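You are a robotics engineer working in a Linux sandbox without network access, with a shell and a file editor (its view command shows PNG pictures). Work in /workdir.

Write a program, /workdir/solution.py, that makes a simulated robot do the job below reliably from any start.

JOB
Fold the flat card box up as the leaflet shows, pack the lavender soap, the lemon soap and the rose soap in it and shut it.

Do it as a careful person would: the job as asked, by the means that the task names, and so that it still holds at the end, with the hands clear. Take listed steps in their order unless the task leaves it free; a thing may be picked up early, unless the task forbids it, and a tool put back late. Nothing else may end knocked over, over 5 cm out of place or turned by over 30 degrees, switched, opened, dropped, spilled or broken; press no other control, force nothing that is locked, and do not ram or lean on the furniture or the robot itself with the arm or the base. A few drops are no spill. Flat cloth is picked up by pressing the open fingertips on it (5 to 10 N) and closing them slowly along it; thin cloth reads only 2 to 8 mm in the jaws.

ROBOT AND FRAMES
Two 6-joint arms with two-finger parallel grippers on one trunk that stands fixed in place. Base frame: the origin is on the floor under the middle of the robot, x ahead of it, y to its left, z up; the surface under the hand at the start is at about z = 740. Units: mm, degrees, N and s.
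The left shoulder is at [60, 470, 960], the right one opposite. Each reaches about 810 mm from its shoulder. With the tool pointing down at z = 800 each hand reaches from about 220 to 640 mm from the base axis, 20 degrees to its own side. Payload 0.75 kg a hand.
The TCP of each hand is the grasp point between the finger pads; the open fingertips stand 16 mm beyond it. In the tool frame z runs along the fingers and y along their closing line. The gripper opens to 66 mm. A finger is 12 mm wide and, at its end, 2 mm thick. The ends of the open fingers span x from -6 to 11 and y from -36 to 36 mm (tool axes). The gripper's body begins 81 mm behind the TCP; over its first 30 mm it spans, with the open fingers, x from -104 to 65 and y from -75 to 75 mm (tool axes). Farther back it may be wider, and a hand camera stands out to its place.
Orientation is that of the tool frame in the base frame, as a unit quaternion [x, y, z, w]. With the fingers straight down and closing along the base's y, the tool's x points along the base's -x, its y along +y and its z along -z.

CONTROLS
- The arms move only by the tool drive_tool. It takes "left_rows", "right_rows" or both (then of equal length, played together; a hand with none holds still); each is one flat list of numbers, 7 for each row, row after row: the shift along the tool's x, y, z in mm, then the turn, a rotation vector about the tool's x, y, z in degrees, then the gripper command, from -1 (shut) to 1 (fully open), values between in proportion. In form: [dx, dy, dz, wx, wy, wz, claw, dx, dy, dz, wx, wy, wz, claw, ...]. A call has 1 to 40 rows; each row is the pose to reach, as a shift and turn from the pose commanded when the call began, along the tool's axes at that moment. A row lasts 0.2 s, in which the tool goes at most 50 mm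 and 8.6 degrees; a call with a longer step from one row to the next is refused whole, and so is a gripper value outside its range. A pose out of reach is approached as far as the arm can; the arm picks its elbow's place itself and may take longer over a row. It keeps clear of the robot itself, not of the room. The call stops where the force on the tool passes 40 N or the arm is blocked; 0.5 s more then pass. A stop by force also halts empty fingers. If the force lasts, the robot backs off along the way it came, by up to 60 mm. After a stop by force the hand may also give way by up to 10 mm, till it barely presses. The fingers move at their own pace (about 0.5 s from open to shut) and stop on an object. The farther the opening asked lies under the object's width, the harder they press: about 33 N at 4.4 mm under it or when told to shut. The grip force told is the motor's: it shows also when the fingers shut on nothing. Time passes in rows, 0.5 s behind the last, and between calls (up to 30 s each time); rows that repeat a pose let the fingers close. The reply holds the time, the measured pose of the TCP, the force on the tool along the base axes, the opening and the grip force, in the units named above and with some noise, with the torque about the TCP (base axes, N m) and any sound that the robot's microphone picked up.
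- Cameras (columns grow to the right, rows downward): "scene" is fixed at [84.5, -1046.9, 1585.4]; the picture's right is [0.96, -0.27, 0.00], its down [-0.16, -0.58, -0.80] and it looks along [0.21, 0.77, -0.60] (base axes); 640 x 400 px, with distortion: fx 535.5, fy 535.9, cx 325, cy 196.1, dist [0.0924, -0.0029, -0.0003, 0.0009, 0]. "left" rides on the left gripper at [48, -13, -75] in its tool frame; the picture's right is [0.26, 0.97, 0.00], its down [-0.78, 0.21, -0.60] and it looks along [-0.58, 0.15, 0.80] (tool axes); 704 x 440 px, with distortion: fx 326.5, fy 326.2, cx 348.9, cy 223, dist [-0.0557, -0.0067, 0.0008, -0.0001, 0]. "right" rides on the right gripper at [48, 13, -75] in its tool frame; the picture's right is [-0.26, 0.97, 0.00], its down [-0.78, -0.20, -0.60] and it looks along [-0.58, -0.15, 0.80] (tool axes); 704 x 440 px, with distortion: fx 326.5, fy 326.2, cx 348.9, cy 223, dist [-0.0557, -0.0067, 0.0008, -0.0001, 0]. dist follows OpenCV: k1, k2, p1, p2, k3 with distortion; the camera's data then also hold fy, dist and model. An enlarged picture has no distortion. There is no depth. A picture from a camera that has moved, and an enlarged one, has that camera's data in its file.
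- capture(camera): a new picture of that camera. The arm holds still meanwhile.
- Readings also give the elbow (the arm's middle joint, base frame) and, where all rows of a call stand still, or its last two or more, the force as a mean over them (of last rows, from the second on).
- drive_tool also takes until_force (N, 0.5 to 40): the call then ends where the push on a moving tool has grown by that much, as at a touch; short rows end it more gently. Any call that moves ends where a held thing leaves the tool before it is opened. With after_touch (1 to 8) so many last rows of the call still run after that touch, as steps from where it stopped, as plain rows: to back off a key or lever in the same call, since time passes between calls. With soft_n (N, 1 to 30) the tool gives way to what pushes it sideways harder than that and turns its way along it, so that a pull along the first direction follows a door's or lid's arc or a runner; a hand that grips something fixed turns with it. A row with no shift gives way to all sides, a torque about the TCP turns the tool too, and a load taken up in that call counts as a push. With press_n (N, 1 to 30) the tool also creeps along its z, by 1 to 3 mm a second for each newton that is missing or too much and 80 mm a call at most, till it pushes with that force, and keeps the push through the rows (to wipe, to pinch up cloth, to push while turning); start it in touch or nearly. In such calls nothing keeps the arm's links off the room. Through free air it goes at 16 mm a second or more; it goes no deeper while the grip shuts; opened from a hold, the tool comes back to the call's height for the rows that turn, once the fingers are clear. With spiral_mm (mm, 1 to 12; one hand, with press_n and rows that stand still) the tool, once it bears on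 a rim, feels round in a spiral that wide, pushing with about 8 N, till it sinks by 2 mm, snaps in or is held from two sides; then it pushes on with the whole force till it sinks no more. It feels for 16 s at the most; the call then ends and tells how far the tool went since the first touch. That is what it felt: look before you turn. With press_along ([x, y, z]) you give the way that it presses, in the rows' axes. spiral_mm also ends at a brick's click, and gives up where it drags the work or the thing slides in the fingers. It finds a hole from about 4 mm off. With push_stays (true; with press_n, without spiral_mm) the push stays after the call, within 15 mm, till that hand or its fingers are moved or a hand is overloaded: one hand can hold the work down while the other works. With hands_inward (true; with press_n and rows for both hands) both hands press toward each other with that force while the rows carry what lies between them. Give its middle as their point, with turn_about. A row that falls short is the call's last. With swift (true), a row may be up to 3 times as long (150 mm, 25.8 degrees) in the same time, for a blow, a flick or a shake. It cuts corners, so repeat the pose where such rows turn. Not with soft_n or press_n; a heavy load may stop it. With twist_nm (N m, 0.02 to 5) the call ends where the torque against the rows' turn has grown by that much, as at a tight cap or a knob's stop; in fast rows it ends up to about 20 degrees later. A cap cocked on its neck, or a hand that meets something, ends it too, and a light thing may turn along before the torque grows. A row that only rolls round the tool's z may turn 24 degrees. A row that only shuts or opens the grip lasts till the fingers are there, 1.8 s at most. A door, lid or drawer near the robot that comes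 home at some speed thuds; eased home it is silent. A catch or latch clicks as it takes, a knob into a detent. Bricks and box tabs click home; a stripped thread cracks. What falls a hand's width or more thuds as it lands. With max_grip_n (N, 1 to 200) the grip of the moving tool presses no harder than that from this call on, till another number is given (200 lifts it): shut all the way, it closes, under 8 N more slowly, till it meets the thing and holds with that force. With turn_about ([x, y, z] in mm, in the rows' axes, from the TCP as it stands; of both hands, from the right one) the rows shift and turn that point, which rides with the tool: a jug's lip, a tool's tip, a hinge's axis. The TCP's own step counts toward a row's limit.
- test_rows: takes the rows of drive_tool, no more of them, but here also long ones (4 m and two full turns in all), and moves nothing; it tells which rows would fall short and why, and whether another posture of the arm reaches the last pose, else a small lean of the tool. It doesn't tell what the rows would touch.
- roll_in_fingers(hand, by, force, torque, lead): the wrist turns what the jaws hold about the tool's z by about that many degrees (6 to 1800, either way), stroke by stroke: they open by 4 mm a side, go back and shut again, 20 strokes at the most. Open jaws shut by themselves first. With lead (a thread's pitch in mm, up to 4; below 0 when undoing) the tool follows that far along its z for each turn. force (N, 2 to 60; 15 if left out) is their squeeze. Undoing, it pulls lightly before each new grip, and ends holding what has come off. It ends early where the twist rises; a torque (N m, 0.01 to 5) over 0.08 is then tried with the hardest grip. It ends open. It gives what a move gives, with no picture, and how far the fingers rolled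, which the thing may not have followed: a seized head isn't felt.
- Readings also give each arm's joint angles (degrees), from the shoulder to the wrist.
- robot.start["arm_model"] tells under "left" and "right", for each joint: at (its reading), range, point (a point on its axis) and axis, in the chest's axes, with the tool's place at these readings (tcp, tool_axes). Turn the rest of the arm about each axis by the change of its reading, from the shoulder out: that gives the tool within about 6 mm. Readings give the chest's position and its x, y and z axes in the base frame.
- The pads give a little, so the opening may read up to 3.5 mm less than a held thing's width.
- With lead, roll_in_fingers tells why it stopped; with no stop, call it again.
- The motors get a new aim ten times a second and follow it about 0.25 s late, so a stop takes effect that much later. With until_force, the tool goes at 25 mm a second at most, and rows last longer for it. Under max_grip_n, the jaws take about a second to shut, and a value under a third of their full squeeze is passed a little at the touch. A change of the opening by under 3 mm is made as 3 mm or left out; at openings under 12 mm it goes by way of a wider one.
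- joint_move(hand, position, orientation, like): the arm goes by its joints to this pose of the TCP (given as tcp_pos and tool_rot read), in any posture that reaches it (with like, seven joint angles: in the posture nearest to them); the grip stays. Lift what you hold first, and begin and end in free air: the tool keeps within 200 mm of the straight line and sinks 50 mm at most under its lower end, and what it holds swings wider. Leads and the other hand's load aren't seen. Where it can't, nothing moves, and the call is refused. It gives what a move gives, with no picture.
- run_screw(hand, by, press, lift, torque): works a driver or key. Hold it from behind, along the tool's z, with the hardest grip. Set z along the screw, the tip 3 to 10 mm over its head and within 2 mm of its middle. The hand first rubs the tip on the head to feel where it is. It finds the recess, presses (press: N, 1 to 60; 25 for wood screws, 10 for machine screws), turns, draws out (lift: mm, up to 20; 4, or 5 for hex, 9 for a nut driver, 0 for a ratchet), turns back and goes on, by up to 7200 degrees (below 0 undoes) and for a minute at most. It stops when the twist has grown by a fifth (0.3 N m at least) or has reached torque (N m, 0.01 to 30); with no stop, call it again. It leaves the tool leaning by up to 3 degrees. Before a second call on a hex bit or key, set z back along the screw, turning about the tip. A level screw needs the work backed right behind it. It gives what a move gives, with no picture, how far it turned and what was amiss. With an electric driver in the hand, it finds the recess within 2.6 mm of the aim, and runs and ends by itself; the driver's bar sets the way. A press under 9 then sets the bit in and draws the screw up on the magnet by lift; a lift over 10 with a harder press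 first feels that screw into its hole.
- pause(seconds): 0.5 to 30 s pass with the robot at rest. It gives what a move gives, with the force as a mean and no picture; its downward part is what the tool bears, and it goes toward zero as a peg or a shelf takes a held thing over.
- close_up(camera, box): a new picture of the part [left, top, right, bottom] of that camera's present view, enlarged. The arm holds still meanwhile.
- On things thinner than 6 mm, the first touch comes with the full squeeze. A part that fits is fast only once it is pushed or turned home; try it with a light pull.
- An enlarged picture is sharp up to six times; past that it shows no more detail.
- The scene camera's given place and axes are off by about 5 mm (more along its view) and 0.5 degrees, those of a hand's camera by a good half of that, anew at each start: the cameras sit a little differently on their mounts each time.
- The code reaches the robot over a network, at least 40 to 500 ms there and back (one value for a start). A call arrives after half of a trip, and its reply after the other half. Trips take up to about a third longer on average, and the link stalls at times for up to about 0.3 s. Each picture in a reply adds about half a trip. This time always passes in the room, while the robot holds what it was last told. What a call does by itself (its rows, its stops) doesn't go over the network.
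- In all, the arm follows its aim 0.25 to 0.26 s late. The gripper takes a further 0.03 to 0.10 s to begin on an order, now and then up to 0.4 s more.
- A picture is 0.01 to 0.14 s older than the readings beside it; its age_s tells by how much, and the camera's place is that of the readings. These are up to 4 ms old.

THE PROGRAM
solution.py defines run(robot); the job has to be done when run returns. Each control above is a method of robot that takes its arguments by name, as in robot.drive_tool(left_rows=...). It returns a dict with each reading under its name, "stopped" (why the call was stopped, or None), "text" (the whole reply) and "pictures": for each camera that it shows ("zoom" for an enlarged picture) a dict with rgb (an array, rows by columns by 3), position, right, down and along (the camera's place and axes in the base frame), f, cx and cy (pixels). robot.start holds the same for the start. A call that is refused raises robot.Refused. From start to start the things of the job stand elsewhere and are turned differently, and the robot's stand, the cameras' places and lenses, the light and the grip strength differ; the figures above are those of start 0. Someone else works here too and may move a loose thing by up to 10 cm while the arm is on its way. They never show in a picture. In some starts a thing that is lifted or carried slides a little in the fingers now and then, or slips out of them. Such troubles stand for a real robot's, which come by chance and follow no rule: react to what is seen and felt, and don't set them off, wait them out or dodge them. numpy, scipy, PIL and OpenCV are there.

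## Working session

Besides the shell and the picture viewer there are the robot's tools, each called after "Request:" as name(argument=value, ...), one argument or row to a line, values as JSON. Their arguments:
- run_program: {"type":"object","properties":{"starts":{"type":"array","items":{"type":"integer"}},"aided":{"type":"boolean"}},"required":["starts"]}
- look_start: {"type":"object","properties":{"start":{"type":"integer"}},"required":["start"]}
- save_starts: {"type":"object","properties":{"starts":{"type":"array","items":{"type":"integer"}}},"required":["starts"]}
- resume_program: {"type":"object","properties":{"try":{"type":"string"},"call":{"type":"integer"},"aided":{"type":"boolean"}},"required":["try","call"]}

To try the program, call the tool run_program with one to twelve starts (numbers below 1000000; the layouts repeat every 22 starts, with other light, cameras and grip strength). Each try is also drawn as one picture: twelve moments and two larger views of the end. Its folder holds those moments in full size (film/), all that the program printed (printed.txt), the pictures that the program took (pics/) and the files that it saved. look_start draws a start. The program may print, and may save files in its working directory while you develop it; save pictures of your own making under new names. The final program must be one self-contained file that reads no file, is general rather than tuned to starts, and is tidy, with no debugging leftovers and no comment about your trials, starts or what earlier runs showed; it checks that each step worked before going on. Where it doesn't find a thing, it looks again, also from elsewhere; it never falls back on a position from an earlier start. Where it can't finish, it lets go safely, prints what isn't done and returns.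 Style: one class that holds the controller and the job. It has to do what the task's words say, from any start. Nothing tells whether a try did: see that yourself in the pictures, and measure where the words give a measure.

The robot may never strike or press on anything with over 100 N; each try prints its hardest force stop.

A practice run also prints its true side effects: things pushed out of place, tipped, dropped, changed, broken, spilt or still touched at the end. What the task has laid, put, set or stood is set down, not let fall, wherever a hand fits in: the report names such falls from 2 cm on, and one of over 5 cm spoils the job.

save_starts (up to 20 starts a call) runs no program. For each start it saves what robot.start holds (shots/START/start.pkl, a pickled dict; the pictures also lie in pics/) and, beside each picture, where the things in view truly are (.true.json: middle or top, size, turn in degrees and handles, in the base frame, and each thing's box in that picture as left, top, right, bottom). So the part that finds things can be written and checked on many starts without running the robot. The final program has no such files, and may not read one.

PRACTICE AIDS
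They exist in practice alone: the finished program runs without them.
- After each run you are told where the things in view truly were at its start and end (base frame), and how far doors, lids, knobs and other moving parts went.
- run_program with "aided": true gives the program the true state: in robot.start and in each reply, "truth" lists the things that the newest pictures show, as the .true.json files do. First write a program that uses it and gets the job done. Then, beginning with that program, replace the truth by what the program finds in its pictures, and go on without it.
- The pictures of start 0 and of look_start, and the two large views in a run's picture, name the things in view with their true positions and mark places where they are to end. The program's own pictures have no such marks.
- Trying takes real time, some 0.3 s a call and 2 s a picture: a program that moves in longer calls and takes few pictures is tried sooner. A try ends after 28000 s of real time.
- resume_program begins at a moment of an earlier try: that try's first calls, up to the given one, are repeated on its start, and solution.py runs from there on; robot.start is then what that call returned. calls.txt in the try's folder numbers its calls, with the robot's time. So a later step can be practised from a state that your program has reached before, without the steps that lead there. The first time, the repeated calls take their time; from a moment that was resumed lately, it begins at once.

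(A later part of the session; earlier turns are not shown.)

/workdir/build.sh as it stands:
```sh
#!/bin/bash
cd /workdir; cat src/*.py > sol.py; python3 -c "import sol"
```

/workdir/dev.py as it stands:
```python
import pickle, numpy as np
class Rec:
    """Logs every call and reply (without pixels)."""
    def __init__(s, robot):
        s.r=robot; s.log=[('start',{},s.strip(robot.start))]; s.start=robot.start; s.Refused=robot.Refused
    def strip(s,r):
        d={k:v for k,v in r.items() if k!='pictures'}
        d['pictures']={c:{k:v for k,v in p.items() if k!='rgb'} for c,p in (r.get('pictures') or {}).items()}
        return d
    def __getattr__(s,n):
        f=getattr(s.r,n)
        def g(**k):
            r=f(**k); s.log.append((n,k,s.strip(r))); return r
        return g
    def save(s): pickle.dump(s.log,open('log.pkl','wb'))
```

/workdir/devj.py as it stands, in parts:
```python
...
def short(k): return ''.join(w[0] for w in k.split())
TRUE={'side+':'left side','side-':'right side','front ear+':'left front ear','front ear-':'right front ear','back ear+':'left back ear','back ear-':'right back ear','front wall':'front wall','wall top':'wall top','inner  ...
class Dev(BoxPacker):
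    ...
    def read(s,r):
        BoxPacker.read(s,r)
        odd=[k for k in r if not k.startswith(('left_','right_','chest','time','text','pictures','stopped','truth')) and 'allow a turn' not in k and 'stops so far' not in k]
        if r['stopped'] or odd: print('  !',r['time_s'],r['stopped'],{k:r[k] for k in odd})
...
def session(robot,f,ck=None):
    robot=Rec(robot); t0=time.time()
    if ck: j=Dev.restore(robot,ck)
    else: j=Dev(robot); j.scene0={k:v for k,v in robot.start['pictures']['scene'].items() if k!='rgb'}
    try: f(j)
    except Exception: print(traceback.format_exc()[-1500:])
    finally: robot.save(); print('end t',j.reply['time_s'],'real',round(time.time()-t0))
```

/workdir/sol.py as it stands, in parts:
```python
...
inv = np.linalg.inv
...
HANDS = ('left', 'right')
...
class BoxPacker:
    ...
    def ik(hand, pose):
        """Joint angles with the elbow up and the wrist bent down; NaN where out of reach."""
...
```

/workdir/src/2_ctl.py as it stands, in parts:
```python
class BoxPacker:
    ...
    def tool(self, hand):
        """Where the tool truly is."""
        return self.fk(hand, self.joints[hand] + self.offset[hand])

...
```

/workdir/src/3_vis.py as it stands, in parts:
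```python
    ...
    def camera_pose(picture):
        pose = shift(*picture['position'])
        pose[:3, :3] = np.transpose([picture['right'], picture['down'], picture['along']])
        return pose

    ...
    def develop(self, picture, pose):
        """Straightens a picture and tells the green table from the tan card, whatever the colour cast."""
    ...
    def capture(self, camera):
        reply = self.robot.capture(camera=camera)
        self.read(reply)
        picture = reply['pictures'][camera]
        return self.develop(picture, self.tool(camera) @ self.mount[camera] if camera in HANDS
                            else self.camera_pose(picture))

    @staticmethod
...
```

Request:
run_program(
  starts=[4,1,6],
  aided=true,
)

```text
start 4: the program crashed; ended at 3 s after 3 calls; force stops 0; side effects: none; picture: runs/025_start4/film.png
truly, at the start (base frame, mm): flat card box middle [330.0, 0.0, 741.0], turned -180.0 degrees; lavender soap middle [239.0, 316.0, 761.0], turned -78.0 degrees; flat card box inside top [330.0, -2.0, 743.0], turned -180.0 degrees; lemon soap middle [318.0, 330.0, 761.0], turned -83.0 degrees; rose soap middle [397.0, 343.0, 761.0], turned -77.0 degrees; flat card box right side middle [214.0, 0.0, 741.0], turned to 0.0 degrees (shut 90.0, open 0.0); flat card box front wall middle [330.0, 120.0, 741.0], turned to -0.0 degrees (shut 90.0, open 0.0); flat card box right front ear middle [214.0, 122.0, 741.0], turned to -0.0 degrees (shut 90.0, open 0.0); flat card box back wall middle [330.0, -121.0, 741.0], turned to -0.0 degrees (shut 90.0, open 0.0); flat card box wall top middle [330.0, 148.0, 741.0], turned to -0.0 degrees (shut 90.0, open 0.0); flat card box right back ear middle [215.0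, -121.0, 741.0], turned to 0.0 degrees (shut 90.0, open 0.0); flat card box left side middle [446.0, 0.0, 741.0], turned to 0.0 degrees (shut 90.0, open 0.0); flat card box inner wall middle [330.0, 175.0, 741.0], turned to 0.0 degrees (shut 90.0, open 0.0); flat card box left front ear middle [446.0, 122.0, 741.0], turned to -0.0 degrees (shut 90.0, open 0.0); flat card box left back ear middle [445.0, -121.0, 741.0], turned to 0.0 degrees (shut 90.0, open 0.0); flat card box lid middle [330.0, -237.0, 741.0], turned to 0.0 degrees (shut 90.0, open 0.0)
truly, at the end (base frame, mm): flat card box middle [330.0, 0.0, 741.0], turned -180.0 degrees; lavender soap middle [239.0, 316.0, 761.0], turned -78.0 degrees; flat card box inside top [330.0, -2.0, 743.0], turned -180.0 degrees; lemon soap middle [318.0, 330.0, 761.0], turned -83.0 degrees; rose soap middle [397.0, 343.0, 761.0], turned -77.0 degrees; flat card box lid flap middle [330.0, -348.0, 741.0], turned to 0.0 degrees (shut 90.0, open 0.0); soap board middle [318.0, 330.0, 745.0], turned -81.0 degrees; flat card box lid middle [330.0, -237.0, 741.0], turned to 0.0 degrees (shut 90.0, open 0.0); flat card box left lid wing middle [436.0, -240.0, 741.0], turned to 0.0 degrees (shut 90.0, open 0.0); flat card box right lid wing middle [224.0, -240.0, 741.0], turned to 0.0 degrees (shut 90.0, open 0.0); flat card box inner wall middle [330.0, 175.0, 741.0], turned to 0.0 degrees (shut 90.0, open 0.0); flat card box wall top middle [330.0, 148.0, 741.0], turned to -0.0 degrees (shut 90.0, open 0.0)
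truly, parts that move: flat card box right side turns from 90 (shut) to 0 (open) degrees: 0 at the start, 0 to 0 on the way, 0 at the end; flat card box front wall turns from 90 (shut) to 0 (open) degrees: -0 at the start, -0 to -0 on the way, -0 at the end; flat card box right front ear turns from 90 (shut) to 0 (open) degrees: -0 at the start, -0 to -0 on the way, -0 at the end; flat card box back wall turns from 90 (shut) to 0 (open) degrees: -0 at the start, -0 to -0 on the way, -0 at the end; flat card box wall top turns from 90 (shut) to 0 (open) degrees: -0 at the start, -0 to -0 on the way, -0 at the end; flat card box right back ear turns from 90 (shut) to 0 (open) degrees: 0 at the start, 0 to 0 on the way, 0 at the end; flat card box left side turns from 90 (shut) to 0 (open) degrees: 0 at the start, 0 to 0 on the way, 0 at the end; flat card box inner wall turns from 90 (shut) to 0 (open) degrees: 0 at the start, 0 to 0 on the way, 0 at the end
0.0, 0.0, -1.0], [0.1071, 0.9942, 0.0], [0.0, 0.0, 0.0], [0.1071, 0.9942, 0.0], [-0.9932, 0.107, 0.0457], [0.1071, 0.9943, -0.0007], [0.0202, -0.0015, 0.9998]], 'slides': [False, False, False, False, False, False, False], 'tcp': [372.6, 436.2, 91.9], 'tool_axes': [[-0.9998, 0.0017, 0.0194], [0.0018, 1.0, 0.0015], [-0.0194, 0.0015, -0.9998]]}, 'right': {'at': [64.88, 39.66, 0.0, 52.35, 0.06, 89.41, 64.4], 'range': [[-175.0, 175.0], [-104.0, 70.0], [0.0, 0.0], [2.0, 178.0], [-175.0, 175.0], [-105.0, 126.0], [-175.0, 175.0]], 'point': [[60.0, -470.0, -48.1], [60.0, -470.0, 0.0], [60.0, -470.0, 0.0], [160.7, -255.1, 192.9], [245.6, -74.2, 185.9], [288.0, 16.3, 182.4], [286.8, 14.0, 77.7]], 'axis': [[0.0, 0.0, 1.0], [-0.9054, 0.4245, 0.0], [0.0, 0.0, 0.0], [-0.9054, 0.4245, 0.0], [0.4243, 0.9049, -0.0351], [-0.9054, 0.4246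, 0.0011], [-0.0115, -0.022, -0.9997]], 'slides': [False, False, False, False, False, False, False], 'tcp': [285.8, 11.9, -17.3], 'tool_axes': [[-0.9999, -0.0075, 0.0109], [-0.0077, 0.9997, -0.0219], [-0.0107, -0.022, -0.9997]]}}}
Traceback (most recent call last):
  File "/workdir/devj.py", line 38, in session
    try: f(j)
         ~^^^
  File "solution.py", line 4, in job
    views,sightings,error=j.get_bearings(); print(j.pose(),len(sightings),error,j.offset,[to_vector(inv(j.mount0[h])@j.mount[h]) for h in HANDS])
                          ~~~~~~~~~~~~~~^^
  File "/workdir/sol.py", line 676, in get_bearings
    views.append(self.capture('scene'))
                 ~~~~~~~~~~~~^^^^^^^^^
  File "/workdir/sol.py", line 482, in capture
    self.read(reply)
    ~~~~~~~~~^^^^^^^
  File "/workdir/devj.py", line 29, in read
    BoxPacker.read(s,r)
    ~~~~~~~~~~~~~~^^^^^
  File "/workdir/sol.py", line 258, in read
    coarse = np.delete(np.array(reply[hand + '_joint angles'], float), 2)
                                ~~~~~^^^^^^^^^^^^^^^^^^^^^^^^
KeyError: 'left_joint angles'

Traceback (most recent call last):
  File "solution.py", line 6, in run
    def run(robot): session(robot,job)
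                    ~~~~~~~^^^^^^^^^^^
  File "/workdir/devj.py", line 40, in session
    finally: robot.save(); print('end t',j.reply['time_s'],'real',round(time.time()-t0))
                                         ~~~~~~~^^^^^^^^^^
KeyError: 'time_s'

start 1: the program crashed; ended at 5 s after 3 calls; force stops 0; side effects: none; picture: runs/025_start1/film.png
truly, at the start (base frame, mm): flat card box middle [339.0, -127.0, 741.0], turned 135.0 degrees; lavender soap middle [496.0, 158.0, 761.0], turned -131.0 degrees; flat card box inside top [338.0, -129.0, 743.0], turned 135.0 degrees; lemon soap middle [553.0, 102.0, 761.0], turned -136.0 degrees; rose soap middle [610.0, 46.0, 761.0], turned -130.0 degrees; flat card box left side middle [421.0, -209.0, 741.0], turned to 0.0 degrees (shut 90.0, open 0.0); flat card box left back ear middle [336.0, -294.0, 741.0], turned to 0.0 degrees (shut 90.0, open 0.0); flat card box left front ear middle [507.0, -123.0, 741.0], turned to -0.0 degrees (shut 90.0, open 0.0); flat card box back wall middle [254.0, -213.0, 741.0], turned to -0.0 degrees (shut 90.0, open 0.0); flat card box right front ear middle [344.0, 41.0, 741.0], turned to -0.0 degrees (shut 90.0, open 0.0); flat card box front wall middle [425.0, -42.0, 741.0], turned to -0.0 degrees (shut 90.0, open 0.0); card box leaflet middle [556.0, -477.0, 873.0], turned -126.0 degrees; flat card box left lid wing middle [245.0, -372.0, 741.0], turned to 0.0 degrees (shut 90.0, open 0.0); flat card box wall top middle [444.0, -23.0, 741.0], turned to -0.0 degrees (shut 90.0, open 0.0); flat card box inner wall middle [463.0, -4.0, 741.0], turned to 0.0 degrees (shut 90.0, open 0.0); flat card box right side middle [257.0, -46.0, 741.0], turned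 to 0.0 degrees (shut 90.0, open 0.0)
truly, at the end (base frame, mm): flat card box middle [339.0, -127.0, 741.0], turned 135.0 degrees; lavender soap middle [496.0, 158.0, 761.0], turned -131.0 degrees; flat card box inside top [338.0, -129.0, 743.0], turned 135.0 degrees; lemon soap middle [553.0, 102.0, 761.0], turned -136.0 degrees; rose soap middle [610.0, 46.0, 761.0], turned -130.0 degrees; card box leaflet middle [556.0, -477.0, 873.0], turned -126.0 degrees; flat card box left lid wing middle [245.0, -372.0, 741.0], turned to 0.0 degrees (shut 90.0, open 0.0); flat card box left back ear middle [336.0, -294.0, 741.0], turned to 0.0 degrees (shut 90.0, open 0.0); flat card box lid middle [172.0, -295.0, 741.0], turned to 0.0 degrees (shut 90.0, open 0.0); flat card box back wall middle [254.0, -213.0, 741.0], turned to -0.0 degrees (shut 90.0, open 0.0); flat card box left side middle [421.0, -209.0, 741.0], turned to 0.0 degrees (shut 90.0, open 0.0)
truly, parts that move: flat card box left side turns from 90 (shut) to 0 (open) degrees: 0 at the start, 0 to 0 on the way, 0 at the end; flat card box left back ear turns from 90 (shut) to 0 (open) degrees: 0 at the start, 0 to 0 on the way, 0 at the end; flat card box left front ear turns from 90 (shut) to 0 (open) degrees: -0 at the start, -0 to -0 on the way, -0 at the end; flat card box back wall turns from 90 (shut) to 0 (open) degrees: -0 at the start, -0 to -0 on the way, -0 at the end; flat card box right front ear turns from 90 (shut) to 0 (open) degrees: -0 at the start, -0 to -0 on the way, -0 at the end; flat card box front wall turns from 90 (shut) to 0 (open) degrees: -0 at the start, -0 to -0 on the way, -0 at the end; flat card box left lid wing turns from 90 (shut) to 0 (open) degrees: 0 at the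 start, 0 to 0 on the way, 0 at the end; flat card box wall top turns from 90 (shut) to 0 (open) degrees: -0 at the start, -0 to -0 on the way, -0 at the end
1.0], [0.7833, 0.6217, 0.0], [0.0, 0.0, 0.0], [0.7833, 0.6217, 0.0], [-0.6206, 0.7819, 0.0587], [0.7832, 0.6217, -0.0007], [0.0135, -0.0158, 0.9998]], 'slides': [False, False, False, False, False, False, False], 'tcp': [327.8, 132.5, 56.9], 'tool_axes': [[-0.9999, 0.004, 0.0127], [0.0042, 0.9999, 0.0157], [-0.0127, 0.0158, -0.9998]]}, 'right': {'at': [33.39, 14.42, 0.0, 86.69, 0.04, 80.14, 33.11], 'range': [[-175.0, 175.0], [-104.0, 70.0], [0.0, 0.0], [2.0, 178.0], [-175.0, 175.0], [-105.0, 126.0], [-175.0, 175.0]], 'point': [[60.0, -470.0, -48.1], [60.0, -470.0, 0.0], [60.0, -470.0, 0.0], [170.5, -397.1, 275.7], [334.4, -289.1, 237.2], [416.3, -235.1, 217.9], [414.4, -236.3, 113.2]], 'axis': [[0.0, 0.0, 1.0], [-0.5504, 0.8349, 0.0], [0.0, 0.0, 0.0], [-0.5504, 0.8349, 0.0], [0.8193, 0.5401, -0.1927], [-0.5503, 0.835, 0.0006], [-0.0185, -0.0115, -0.9998]], 'slides': [False, False, False, False, False, False, False], 'tcp': [412.7, -237.4, 18.2], 'tool_axes': [[-0.9998, -0.004, 0.0177], [-0.0042, 0.9999, -0.0114], [-0.0177, -0.0115, -0.9998]]}}}
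Traceback (most recent call last):
  File "/workdir/devj.py", line 38, in session
    try: f(j)
         ~^^^
  File "solution.py", line 4, in job
    views,sightings,error=j.get_bearings(); print(j.pose(),len(sightings),error,j.offset,[to_vector(inv(j.mount0[h])@j.mount[h]) for h in HANDS])
                          ~~~~~~~~~~~~~~^^
  File "/workdir/sol.py", line 676, in get_bearings
    views.append(self.capture('scene'))
                 ~~~~~~~~~~~~^^^^^^^^^
  File "/workdir/sol.py", line 482, in capture
    self.read(reply)
    ~~~~~~~~~^^^^^^^
  File "/workdir/devj.py", line 29, in read
    BoxPacker.read(s,r)
    ~~~~~~~~~~~~~~^^^^^
  File "/workdir/sol.py", line 258, in read
    coarse = np.delete(np.array(reply[hand + '_joint angles'], float), 2)
                                ~~~~~^^^^^^^^^^^^^^^^^^^^^^^^
KeyError: 'left_joint angles'

Traceback (most recent call last):
  File "solution.py", line 6, in run
    def run(robot): session(robot,job)
                    ~~~~~~~^^^^^^^^^^^
  File "/workdir/devj.py", line 40, in session
    finally: robot.save(); print('end t',j.reply['time_s'],'real',round(time.time()-t0))
                                         ~~~~~~~^^^^^^^^^^
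KeyError: 'time_s'

start 6: the program crashed; ended at 3 s after 3 calls; force stops 0; side effects: none; picture: runs/025_start6/film.png
truly, at the start (base frame, mm): flat card box middle [268.0, -198.0, 741.0], turned 135.0 degrees; lavender soap middle [416.0, 95.0, 761.0], turned -129.0 degrees; flat card box inside top [267.0, -199.0, 743.0], turned 135.0 degrees; lemon soap middle [475.0, 41.0, 761.0], turned -134.0 degrees; rose soap middle [534.0, -13.0, 761.0], turned -128.0 degrees; flat card box left side middle [350.0, -280.0, 741.0], turned to 0.0 degrees (shut 90.0, open 0.0); flat card box left front ear middle [437.0, -193.0, 741.0], turned to -0.0 degrees (shut 90.0, open 0.0); flat card box right front ear middle [273.0, -30.0, 741.0], turned to -0.0 degrees (shut 90.0, open 0.0); soap board middle [475.0, 41.0, 745.0], turned -132.0 degrees; flat card box inner wall middle [392.0, -74.0, 741.0], turned to 0.0 degrees (shut 90.0, open 0.0); flat card box front wall middle [354.0, -113.0, 741.0], turned to -0.0 degrees (shut 90.0, open 0.0); flat card box wall top middle [373.0, -93.0, 741.0], turned to -0.0 degrees (shut 90.0, open 0.0); flat card box left back ear middle [265.0, -365.0, 741.0], turned to 0.0 degrees (shut 90.0, open 0.0); flat card box back wall middle [183.0, -284.0, 741.0], turned to -0.0 degrees (shut 90.0, open 0.0); flat card box right side middle [187.0, -116.0, 741.0], turned to 0.0 degrees (shut 90.0, open 0.0); flat card box left lid wing middle [174.0, -442.0, 741.0], turned to 0.0 degrees (shut 90.0, open 0.0)
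truly, at the end (base frame, mm): flat card box middle [268.0, -198.0, 741.0], turned 135.0 degrees; lavender soap middle [416.0, 95.0, 761.0], turned -129.0 degrees; flat card box inside top [267.0, -199.0, 743.0], turned 135.0 degrees; lemon soap middle [475.0, 41.0, 761.0], turned -134.0 degrees; rose soap middle [534.0, -13.0, 761.0], turned -128.0 degrees; flat card box left back ear middle [265.0, -365.0, 741.0], turned to 0.0 degrees (shut 90.0, open 0.0); flat card box left side middle [350.0, -280.0, 741.0], turned to 0.0 degrees (shut 90.0, open 0.0); flat card box left lid wing middle [174.0, -442.0, 741.0], turned to 0.0 degrees (shut 90.0, open 0.0); card box leaflet middle [631.0, -501.0, 873.0], turned -139.0 degrees; flat card box back wall middle [183.0, -284.0, 741.0], turned to -0.0 degrees (shut 90.0, open 0.0); flat card box lid middle [101.0, -365.0, 741.0], turned to 0.0 degrees (shut 90.0, open 0.0); flat card box left front ear middle [437.0, -193.0, 741.0], turned to -0.0 degrees (shut 90.0, open 0.0)
truly, parts that move: flat card box left side turns from 90 (shut) to 0 (open) degrees: 0 at the start, 0 to 0 on the way, 0 at the end; flat card box left front ear turns from 90 (shut) to 0 (open) degrees: -0 at the start, -0 to -0 on the way, -0 at the end; flat card box right front ear turns from 90 (shut) to 0 (open) degrees: -0 at the start, -0 to -0 on the way, -0 at the end; flat card box inner wall turns from 90 (shut) to 0 (open) degrees: 0 at the start, 0 to 0 on the way, 0 at the end; flat card box front wall turns from 90 (shut) to 0 (open) degrees: -0 at the start, -0 to -0 on the way, -0 at the end; flat card box wall top turns from 90 (shut) to 0 (open) degrees: -0 at the start, -0 to -0 on the way, -0 at the end; flat card box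 left back ear turns from 90 (shut) to 0 (open) degrees: 0 at the start, 0 to 0 on the way, 0 at the end; flat card box back wall turns from 90 (shut) to 0 (open) degrees: -0 at the start, -0 to -0 on the way, -0 at the end
 -1.0], [0.8172, 0.5764, 0.0], [0.0, 0.0, 0.0], [0.8172, 0.5764, 0.0], [-0.5763, 0.8171, -0.014], [0.8172, 0.5764, -0.0005], [0.0141, -0.0192, 0.9997]], 'slides': [False, False, False, False, False, False, False], 'tcp': [346.6, 63.5, 34.1], 'tool_axes': [[-0.9999, 0.0029, 0.0134], [0.0032, 0.9998, 0.0191], [-0.0133, 0.0192, -0.9997]]}, 'right': {'at': [34.96, 7.48, 0.0, 91.95, -0.07, 81.88, 34.77], 'range': [[-175.0, 175.0], [-104.0, 70.0], [0.0, 0.0], [2.0, 178.0], [-175.0, 175.0], [-105.0, 126.0], [-175.0, 175.0]], 'point': [[60.0, -470.0, -48.0], [60.0, -470.0, 0.0], [60.0, -470.0, 0.0], [140.4, -413.8, 289.7], [302.1, -300.8, 256.9], [382.9, -244.2, 240.6], [381.1, -245.7, 135.9]], 'axis': [[0.0, 0.0, 1.0], [-0.573, 0.8196, 0.0], [0.0, 0.0, 0.0], [-0.573, 0.8196, 0.0], [0.8085, 0.5652, -0.1638], [-0.5731, 0.8195, -0.0012], [-0.0179, -0.014, -0.9997]], 'slides': [False, False, False, False, False, False, False], 'tcp': [379.4, -247.0, 40.9], 'tool_axes': [[-0.9998, -0.0025, 0.0172], [-0.0027, 0.9999, -0.014], [-0.0172, -0.014, -0.9998]]}}}
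Traceback (most recent call last):
  File "/workdir/devj.py", line 38, in session
    try: f(j)
         ~^^^
  File "solution.py", line 4, in job
    views,sightings,error=j.get_bearings(); print(j.pose(),len(sightings),error,j.offset,[to_vector(inv(j.mount0[h])@j.mount[h]) for h in HANDS])
                          ~~~~~~~~~~~~~~^^
  File "/workdir/sol.py", line 676, in get_bearings
    views.append(self.capture('scene'))
                 ~~~~~~~~~~~~^^^^^^^^^
  File "/workdir/sol.py", line 482, in capture
    self.read(reply)
    ~~~~~~~~~^^^^^^^
  File "/workdir/devj.py", line 29, in read
    BoxPacker.read(s,r)
    ~~~~~~~~~~~~~~^^^^^
  File "/workdir/sol.py", line 258, in read
    coarse = np.delete(np.array(reply[hand + '_joint angles'], float), 2)
                                ~~~~~^^^^^^^^^^^^^^^^^^^^^^^^
KeyError: 'left_joint angles'

Traceback (most recent call last):
  File "solution.py", line 6, in run
    def run(robot): session(robot,job)
                    ~~~~~~~^^^^^^^^^^^
  File "/workdir/devj.py", line 40, in session
    finally: robot.save(); print('end t',j.reply['time_s'],'real',round(time.time()-t0))
                                         ~~~~~~~^^^^^^^^^^
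KeyError: 'time_s'
```

```bash
cd /workdir; python3 - <<'E'
s=open('src/3_vis.py').read()
s=s.replace('''        reply = self.robot.capture(camera=camera)
        self.read(reply)
        picture = reply['pictures'][camera]
        return self.develop(picture, self.tool(camera) @ self.mount[camera] if camera in HANDS
                            else self.camera_pose(picture))
''','''        picture = self.robot.capture(camera=camera)['pictures'][camera]
        if camera not in HANDS:
            return self.develop(picture, self.camera_pose(picture))
        self.joints[camera] = self.ik(camera, self.camera_pose(picture) @ inv(self.mount0[camera]))
        return self.develop(picture, self.tool(camera) @ self.mount[camera])
''')
open('src/3_vis.py','w').write(s)
s=open('devj.py').read()
s=s.replace("'truth')) and","'truth','arm_model')) and").replace("'lid':'lid'}","'lid':'lid','wing+':'left lid wing','wing-':'right lid wing','flap':'lid flap'}").replace("[-1500:]","[-700:]")
open('devj.py','w').write(s)
E
./build.sh
```

```text
(no output)
```

Request:
run_program(
  starts=[4],
  aided=true,
)

```text
start 4: the program ran to its end; ended at 83 s after 34 calls; force stops 0; side effects: none; picture: runs/026_start4/film.png
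truly, at the start (base frame, mm): flat card box middle [330.0, 0.0, 741.0], turned -180.0 degrees; lavender soap middle [239.0, 316.0, 761.0], turned -78.0 degrees; flat card box inside top [330.0, -2.0, 743.0], turned -180.0 degrees; lemon soap middle [318.0, 330.0, 761.0], turned -83.0 degrees; rose soap middle [397.0, 343.0, 761.0], turned -77.0 degrees; flat card box right side middle [214.0, 0.0, 741.0], turned to 0.0 degrees (shut 90.0, open 0.0); flat card box front wall middle [330.0, 120.0, 741.0], turned to -0.0 degrees (shut 90.0, open 0.0); flat card box right front ear middle [214.0, 122.0, 741.0], turned to -0.0 degrees (shut 90.0, open 0.0); flat card box back wall middle [330.0, -121.0, 741.0], turned to -0.0 degrees (shut 90.0, open 0.0); flat card box wall top middle [330.0, 148.0, 741.0], turned to -0.0 degrees (shut 90.0, open 0.0); flat card box right back ear middle [215.0, -121.0, 741.0], turned to 0.0 degrees (shut 90.0, open 0.0); flat card box left side middle [446.0, 0.0, 741.0], turned to 0.0 degrees (shut 90.0, open 0.0); flat card box inner wall middle [330.0, 175.0, 741.0], turned to 0.0 degrees (shut 90.0, open 0.0); flat card box left front ear middle [446.0, 122.0, 741.0], turned to -0.0 degrees (shut 90.0, open 0.0); flat card box left back ear middle [445.0, -121.0, 741.0], turned to 0.0 degrees (shut 90.0, open 0.0); flat card box lid middle [330.0, -237.0, 741.0], turned to 0.0 degrees (shut 90.0, open 0.0)
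truly, at the end (base frame, mm): flat card box middle [330.0, 0.0, 741.0], turned -180.0 degrees; lavender soap middle [239.0, 316.0, 761.0], turned -78.0 degrees; flat card box inside top [330.0, -2.0, 743.0], turned -180.0 degrees; lemon soap middle [318.0, 330.0, 761.0], turned -83.0 degrees; rose soap middle [397.0, 343.0, 761.0], turned -77.0 degrees; flat card box lid flap middle [330.0, -348.0, 741.0], turned to 0.0 degrees (shut 90.0, open 0.0); soap board middle [318.0, 330.0, 745.0], turned -81.0 degrees; flat card box lid middle [330.0, -237.0, 741.0], turned to 0.0 degrees (shut 90.0, open 0.0); flat card box left lid wing middle [436.0, -240.0, 741.0], turned to 0.0 degrees (shut 90.0, open 0.0); flat card box right lid wing middle [224.0, -240.0, 741.0], turned to 0.0 degrees (shut 90.0, open 0.0); flat card box inner wall middle [330.0, 175.0, 741.0], turned to 0.0 degrees (shut 90.0, open 0.0); flat card box wall top middle [330.0, 148.0, 741.0], turned to -0.0 degrees (shut 90.0, open 0.0)
truly, parts that move: flat card box right side turns from 90 (shut) to 0 (open) degrees: 0 at the start, 0 to 0 on the way, 0 at the end; flat card box front wall turns from 90 (shut) to 0 (open) degrees: -0 at the start, -0 to -0 on the way, -0 at the end; flat card box right front ear turns from 90 (shut) to 0 (open) degrees: -0 at the start, -0 to -0 on the way, -0 at the end; flat card box back wall turns from 90 (shut) to 0 (open) degrees: -0 at the start, -0 to -0 on the way, -0 at the end; flat card box wall top turns from 90 (shut) to 0 (open) degrees: -0 at the start, -0 to -0 on the way, -0 at the end; flat card box right back ear turns from 90 (shut) to 0 (open) degrees: 0 at the start, 0 to 0 on the way, 0 at the end; flat card box left side turns from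 90 (shut) to 0 (open) degrees: 0 at the start, 0 to 0 on the way, 0 at the end; flat card box inner wall turns from 90 (shut) to 0 (open) degrees: 0 at the start, 0 to 0 on the way, 0 at the end
[327.8  -3.3 740.7   0. ] 14 0.6932064300994356 {'left': array([-0.4, -0.2, -0.2,  1.3,  1. , -0.8]), 'right': array([ 0.5, -0.2,  0.1, -2.1,  0.8, -1. ])} [array([ 2.1,  0.4,  0.6,  0. , -0. , -0. ]), array([-1.1, -0. ,  6.4,  0.1,  0.1,  0. ])]
checkpoint cal call 34 t 83.2
end t 83.2 real 168
```

```bash
cd /workdir; grep -A5 '^cal' runs/008_start4/printed.txt | head; cat runs/026_start4/calls.txt | cut -c1-60 | head -40 | tr '\n' ';'; nproc
```

```text
cal [327.1  -2.3 741.5   0. ] [[-0.3  0.  -0.3  1.4  1.1 -0.7]
 [ 1.6  0.6 -2.6 -0.1 -0.  -0. ]
 [ 0.8  0.2 -0.3 -2.2  0.9 -0.7]
 [-0.6  0.9  3.7  0.1 -0.  -0. ]] 0.44078845466416744
checkpoint cal call 28
[ -2.3 -29.9  15.5]
1 1.0 s joint_move;2 3.0 s joint_move;3 3.1 s capture;4 12.9 s drive_tool;5 13.7 s drive_tool;6 13.9 s capture;7 18.4 s drive_tool;8 18.5 s capture;9 22.1 s drive_tool;10 22.2 s capture;11 26.0 s drive_tool;12 26.2 s capture;13 33.8 s drive_tool;14 34.0 s capture;15 37.1 s drive_tool;16 37.2 s capture;17 40.6 s drive_tool;18 40.7 s capture;19 45.9 s drive_tool;20 53.4 s drive_tool;21 53.5 s capture;22 56.4 s drive_tool;23 56.5 s capture;24 61.3 s drive_tool;25 61.4 s capture;26 64.2 s drive_tool;27 64.3 s capture;28 68.9 s drive_tool;29 69.0 s capture;30 72.4 s drive_tool;31 72.5 s capture;32 76.8 s drive_tool;33 77.0 s capture;34 83.2 s drive_tool;2
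```

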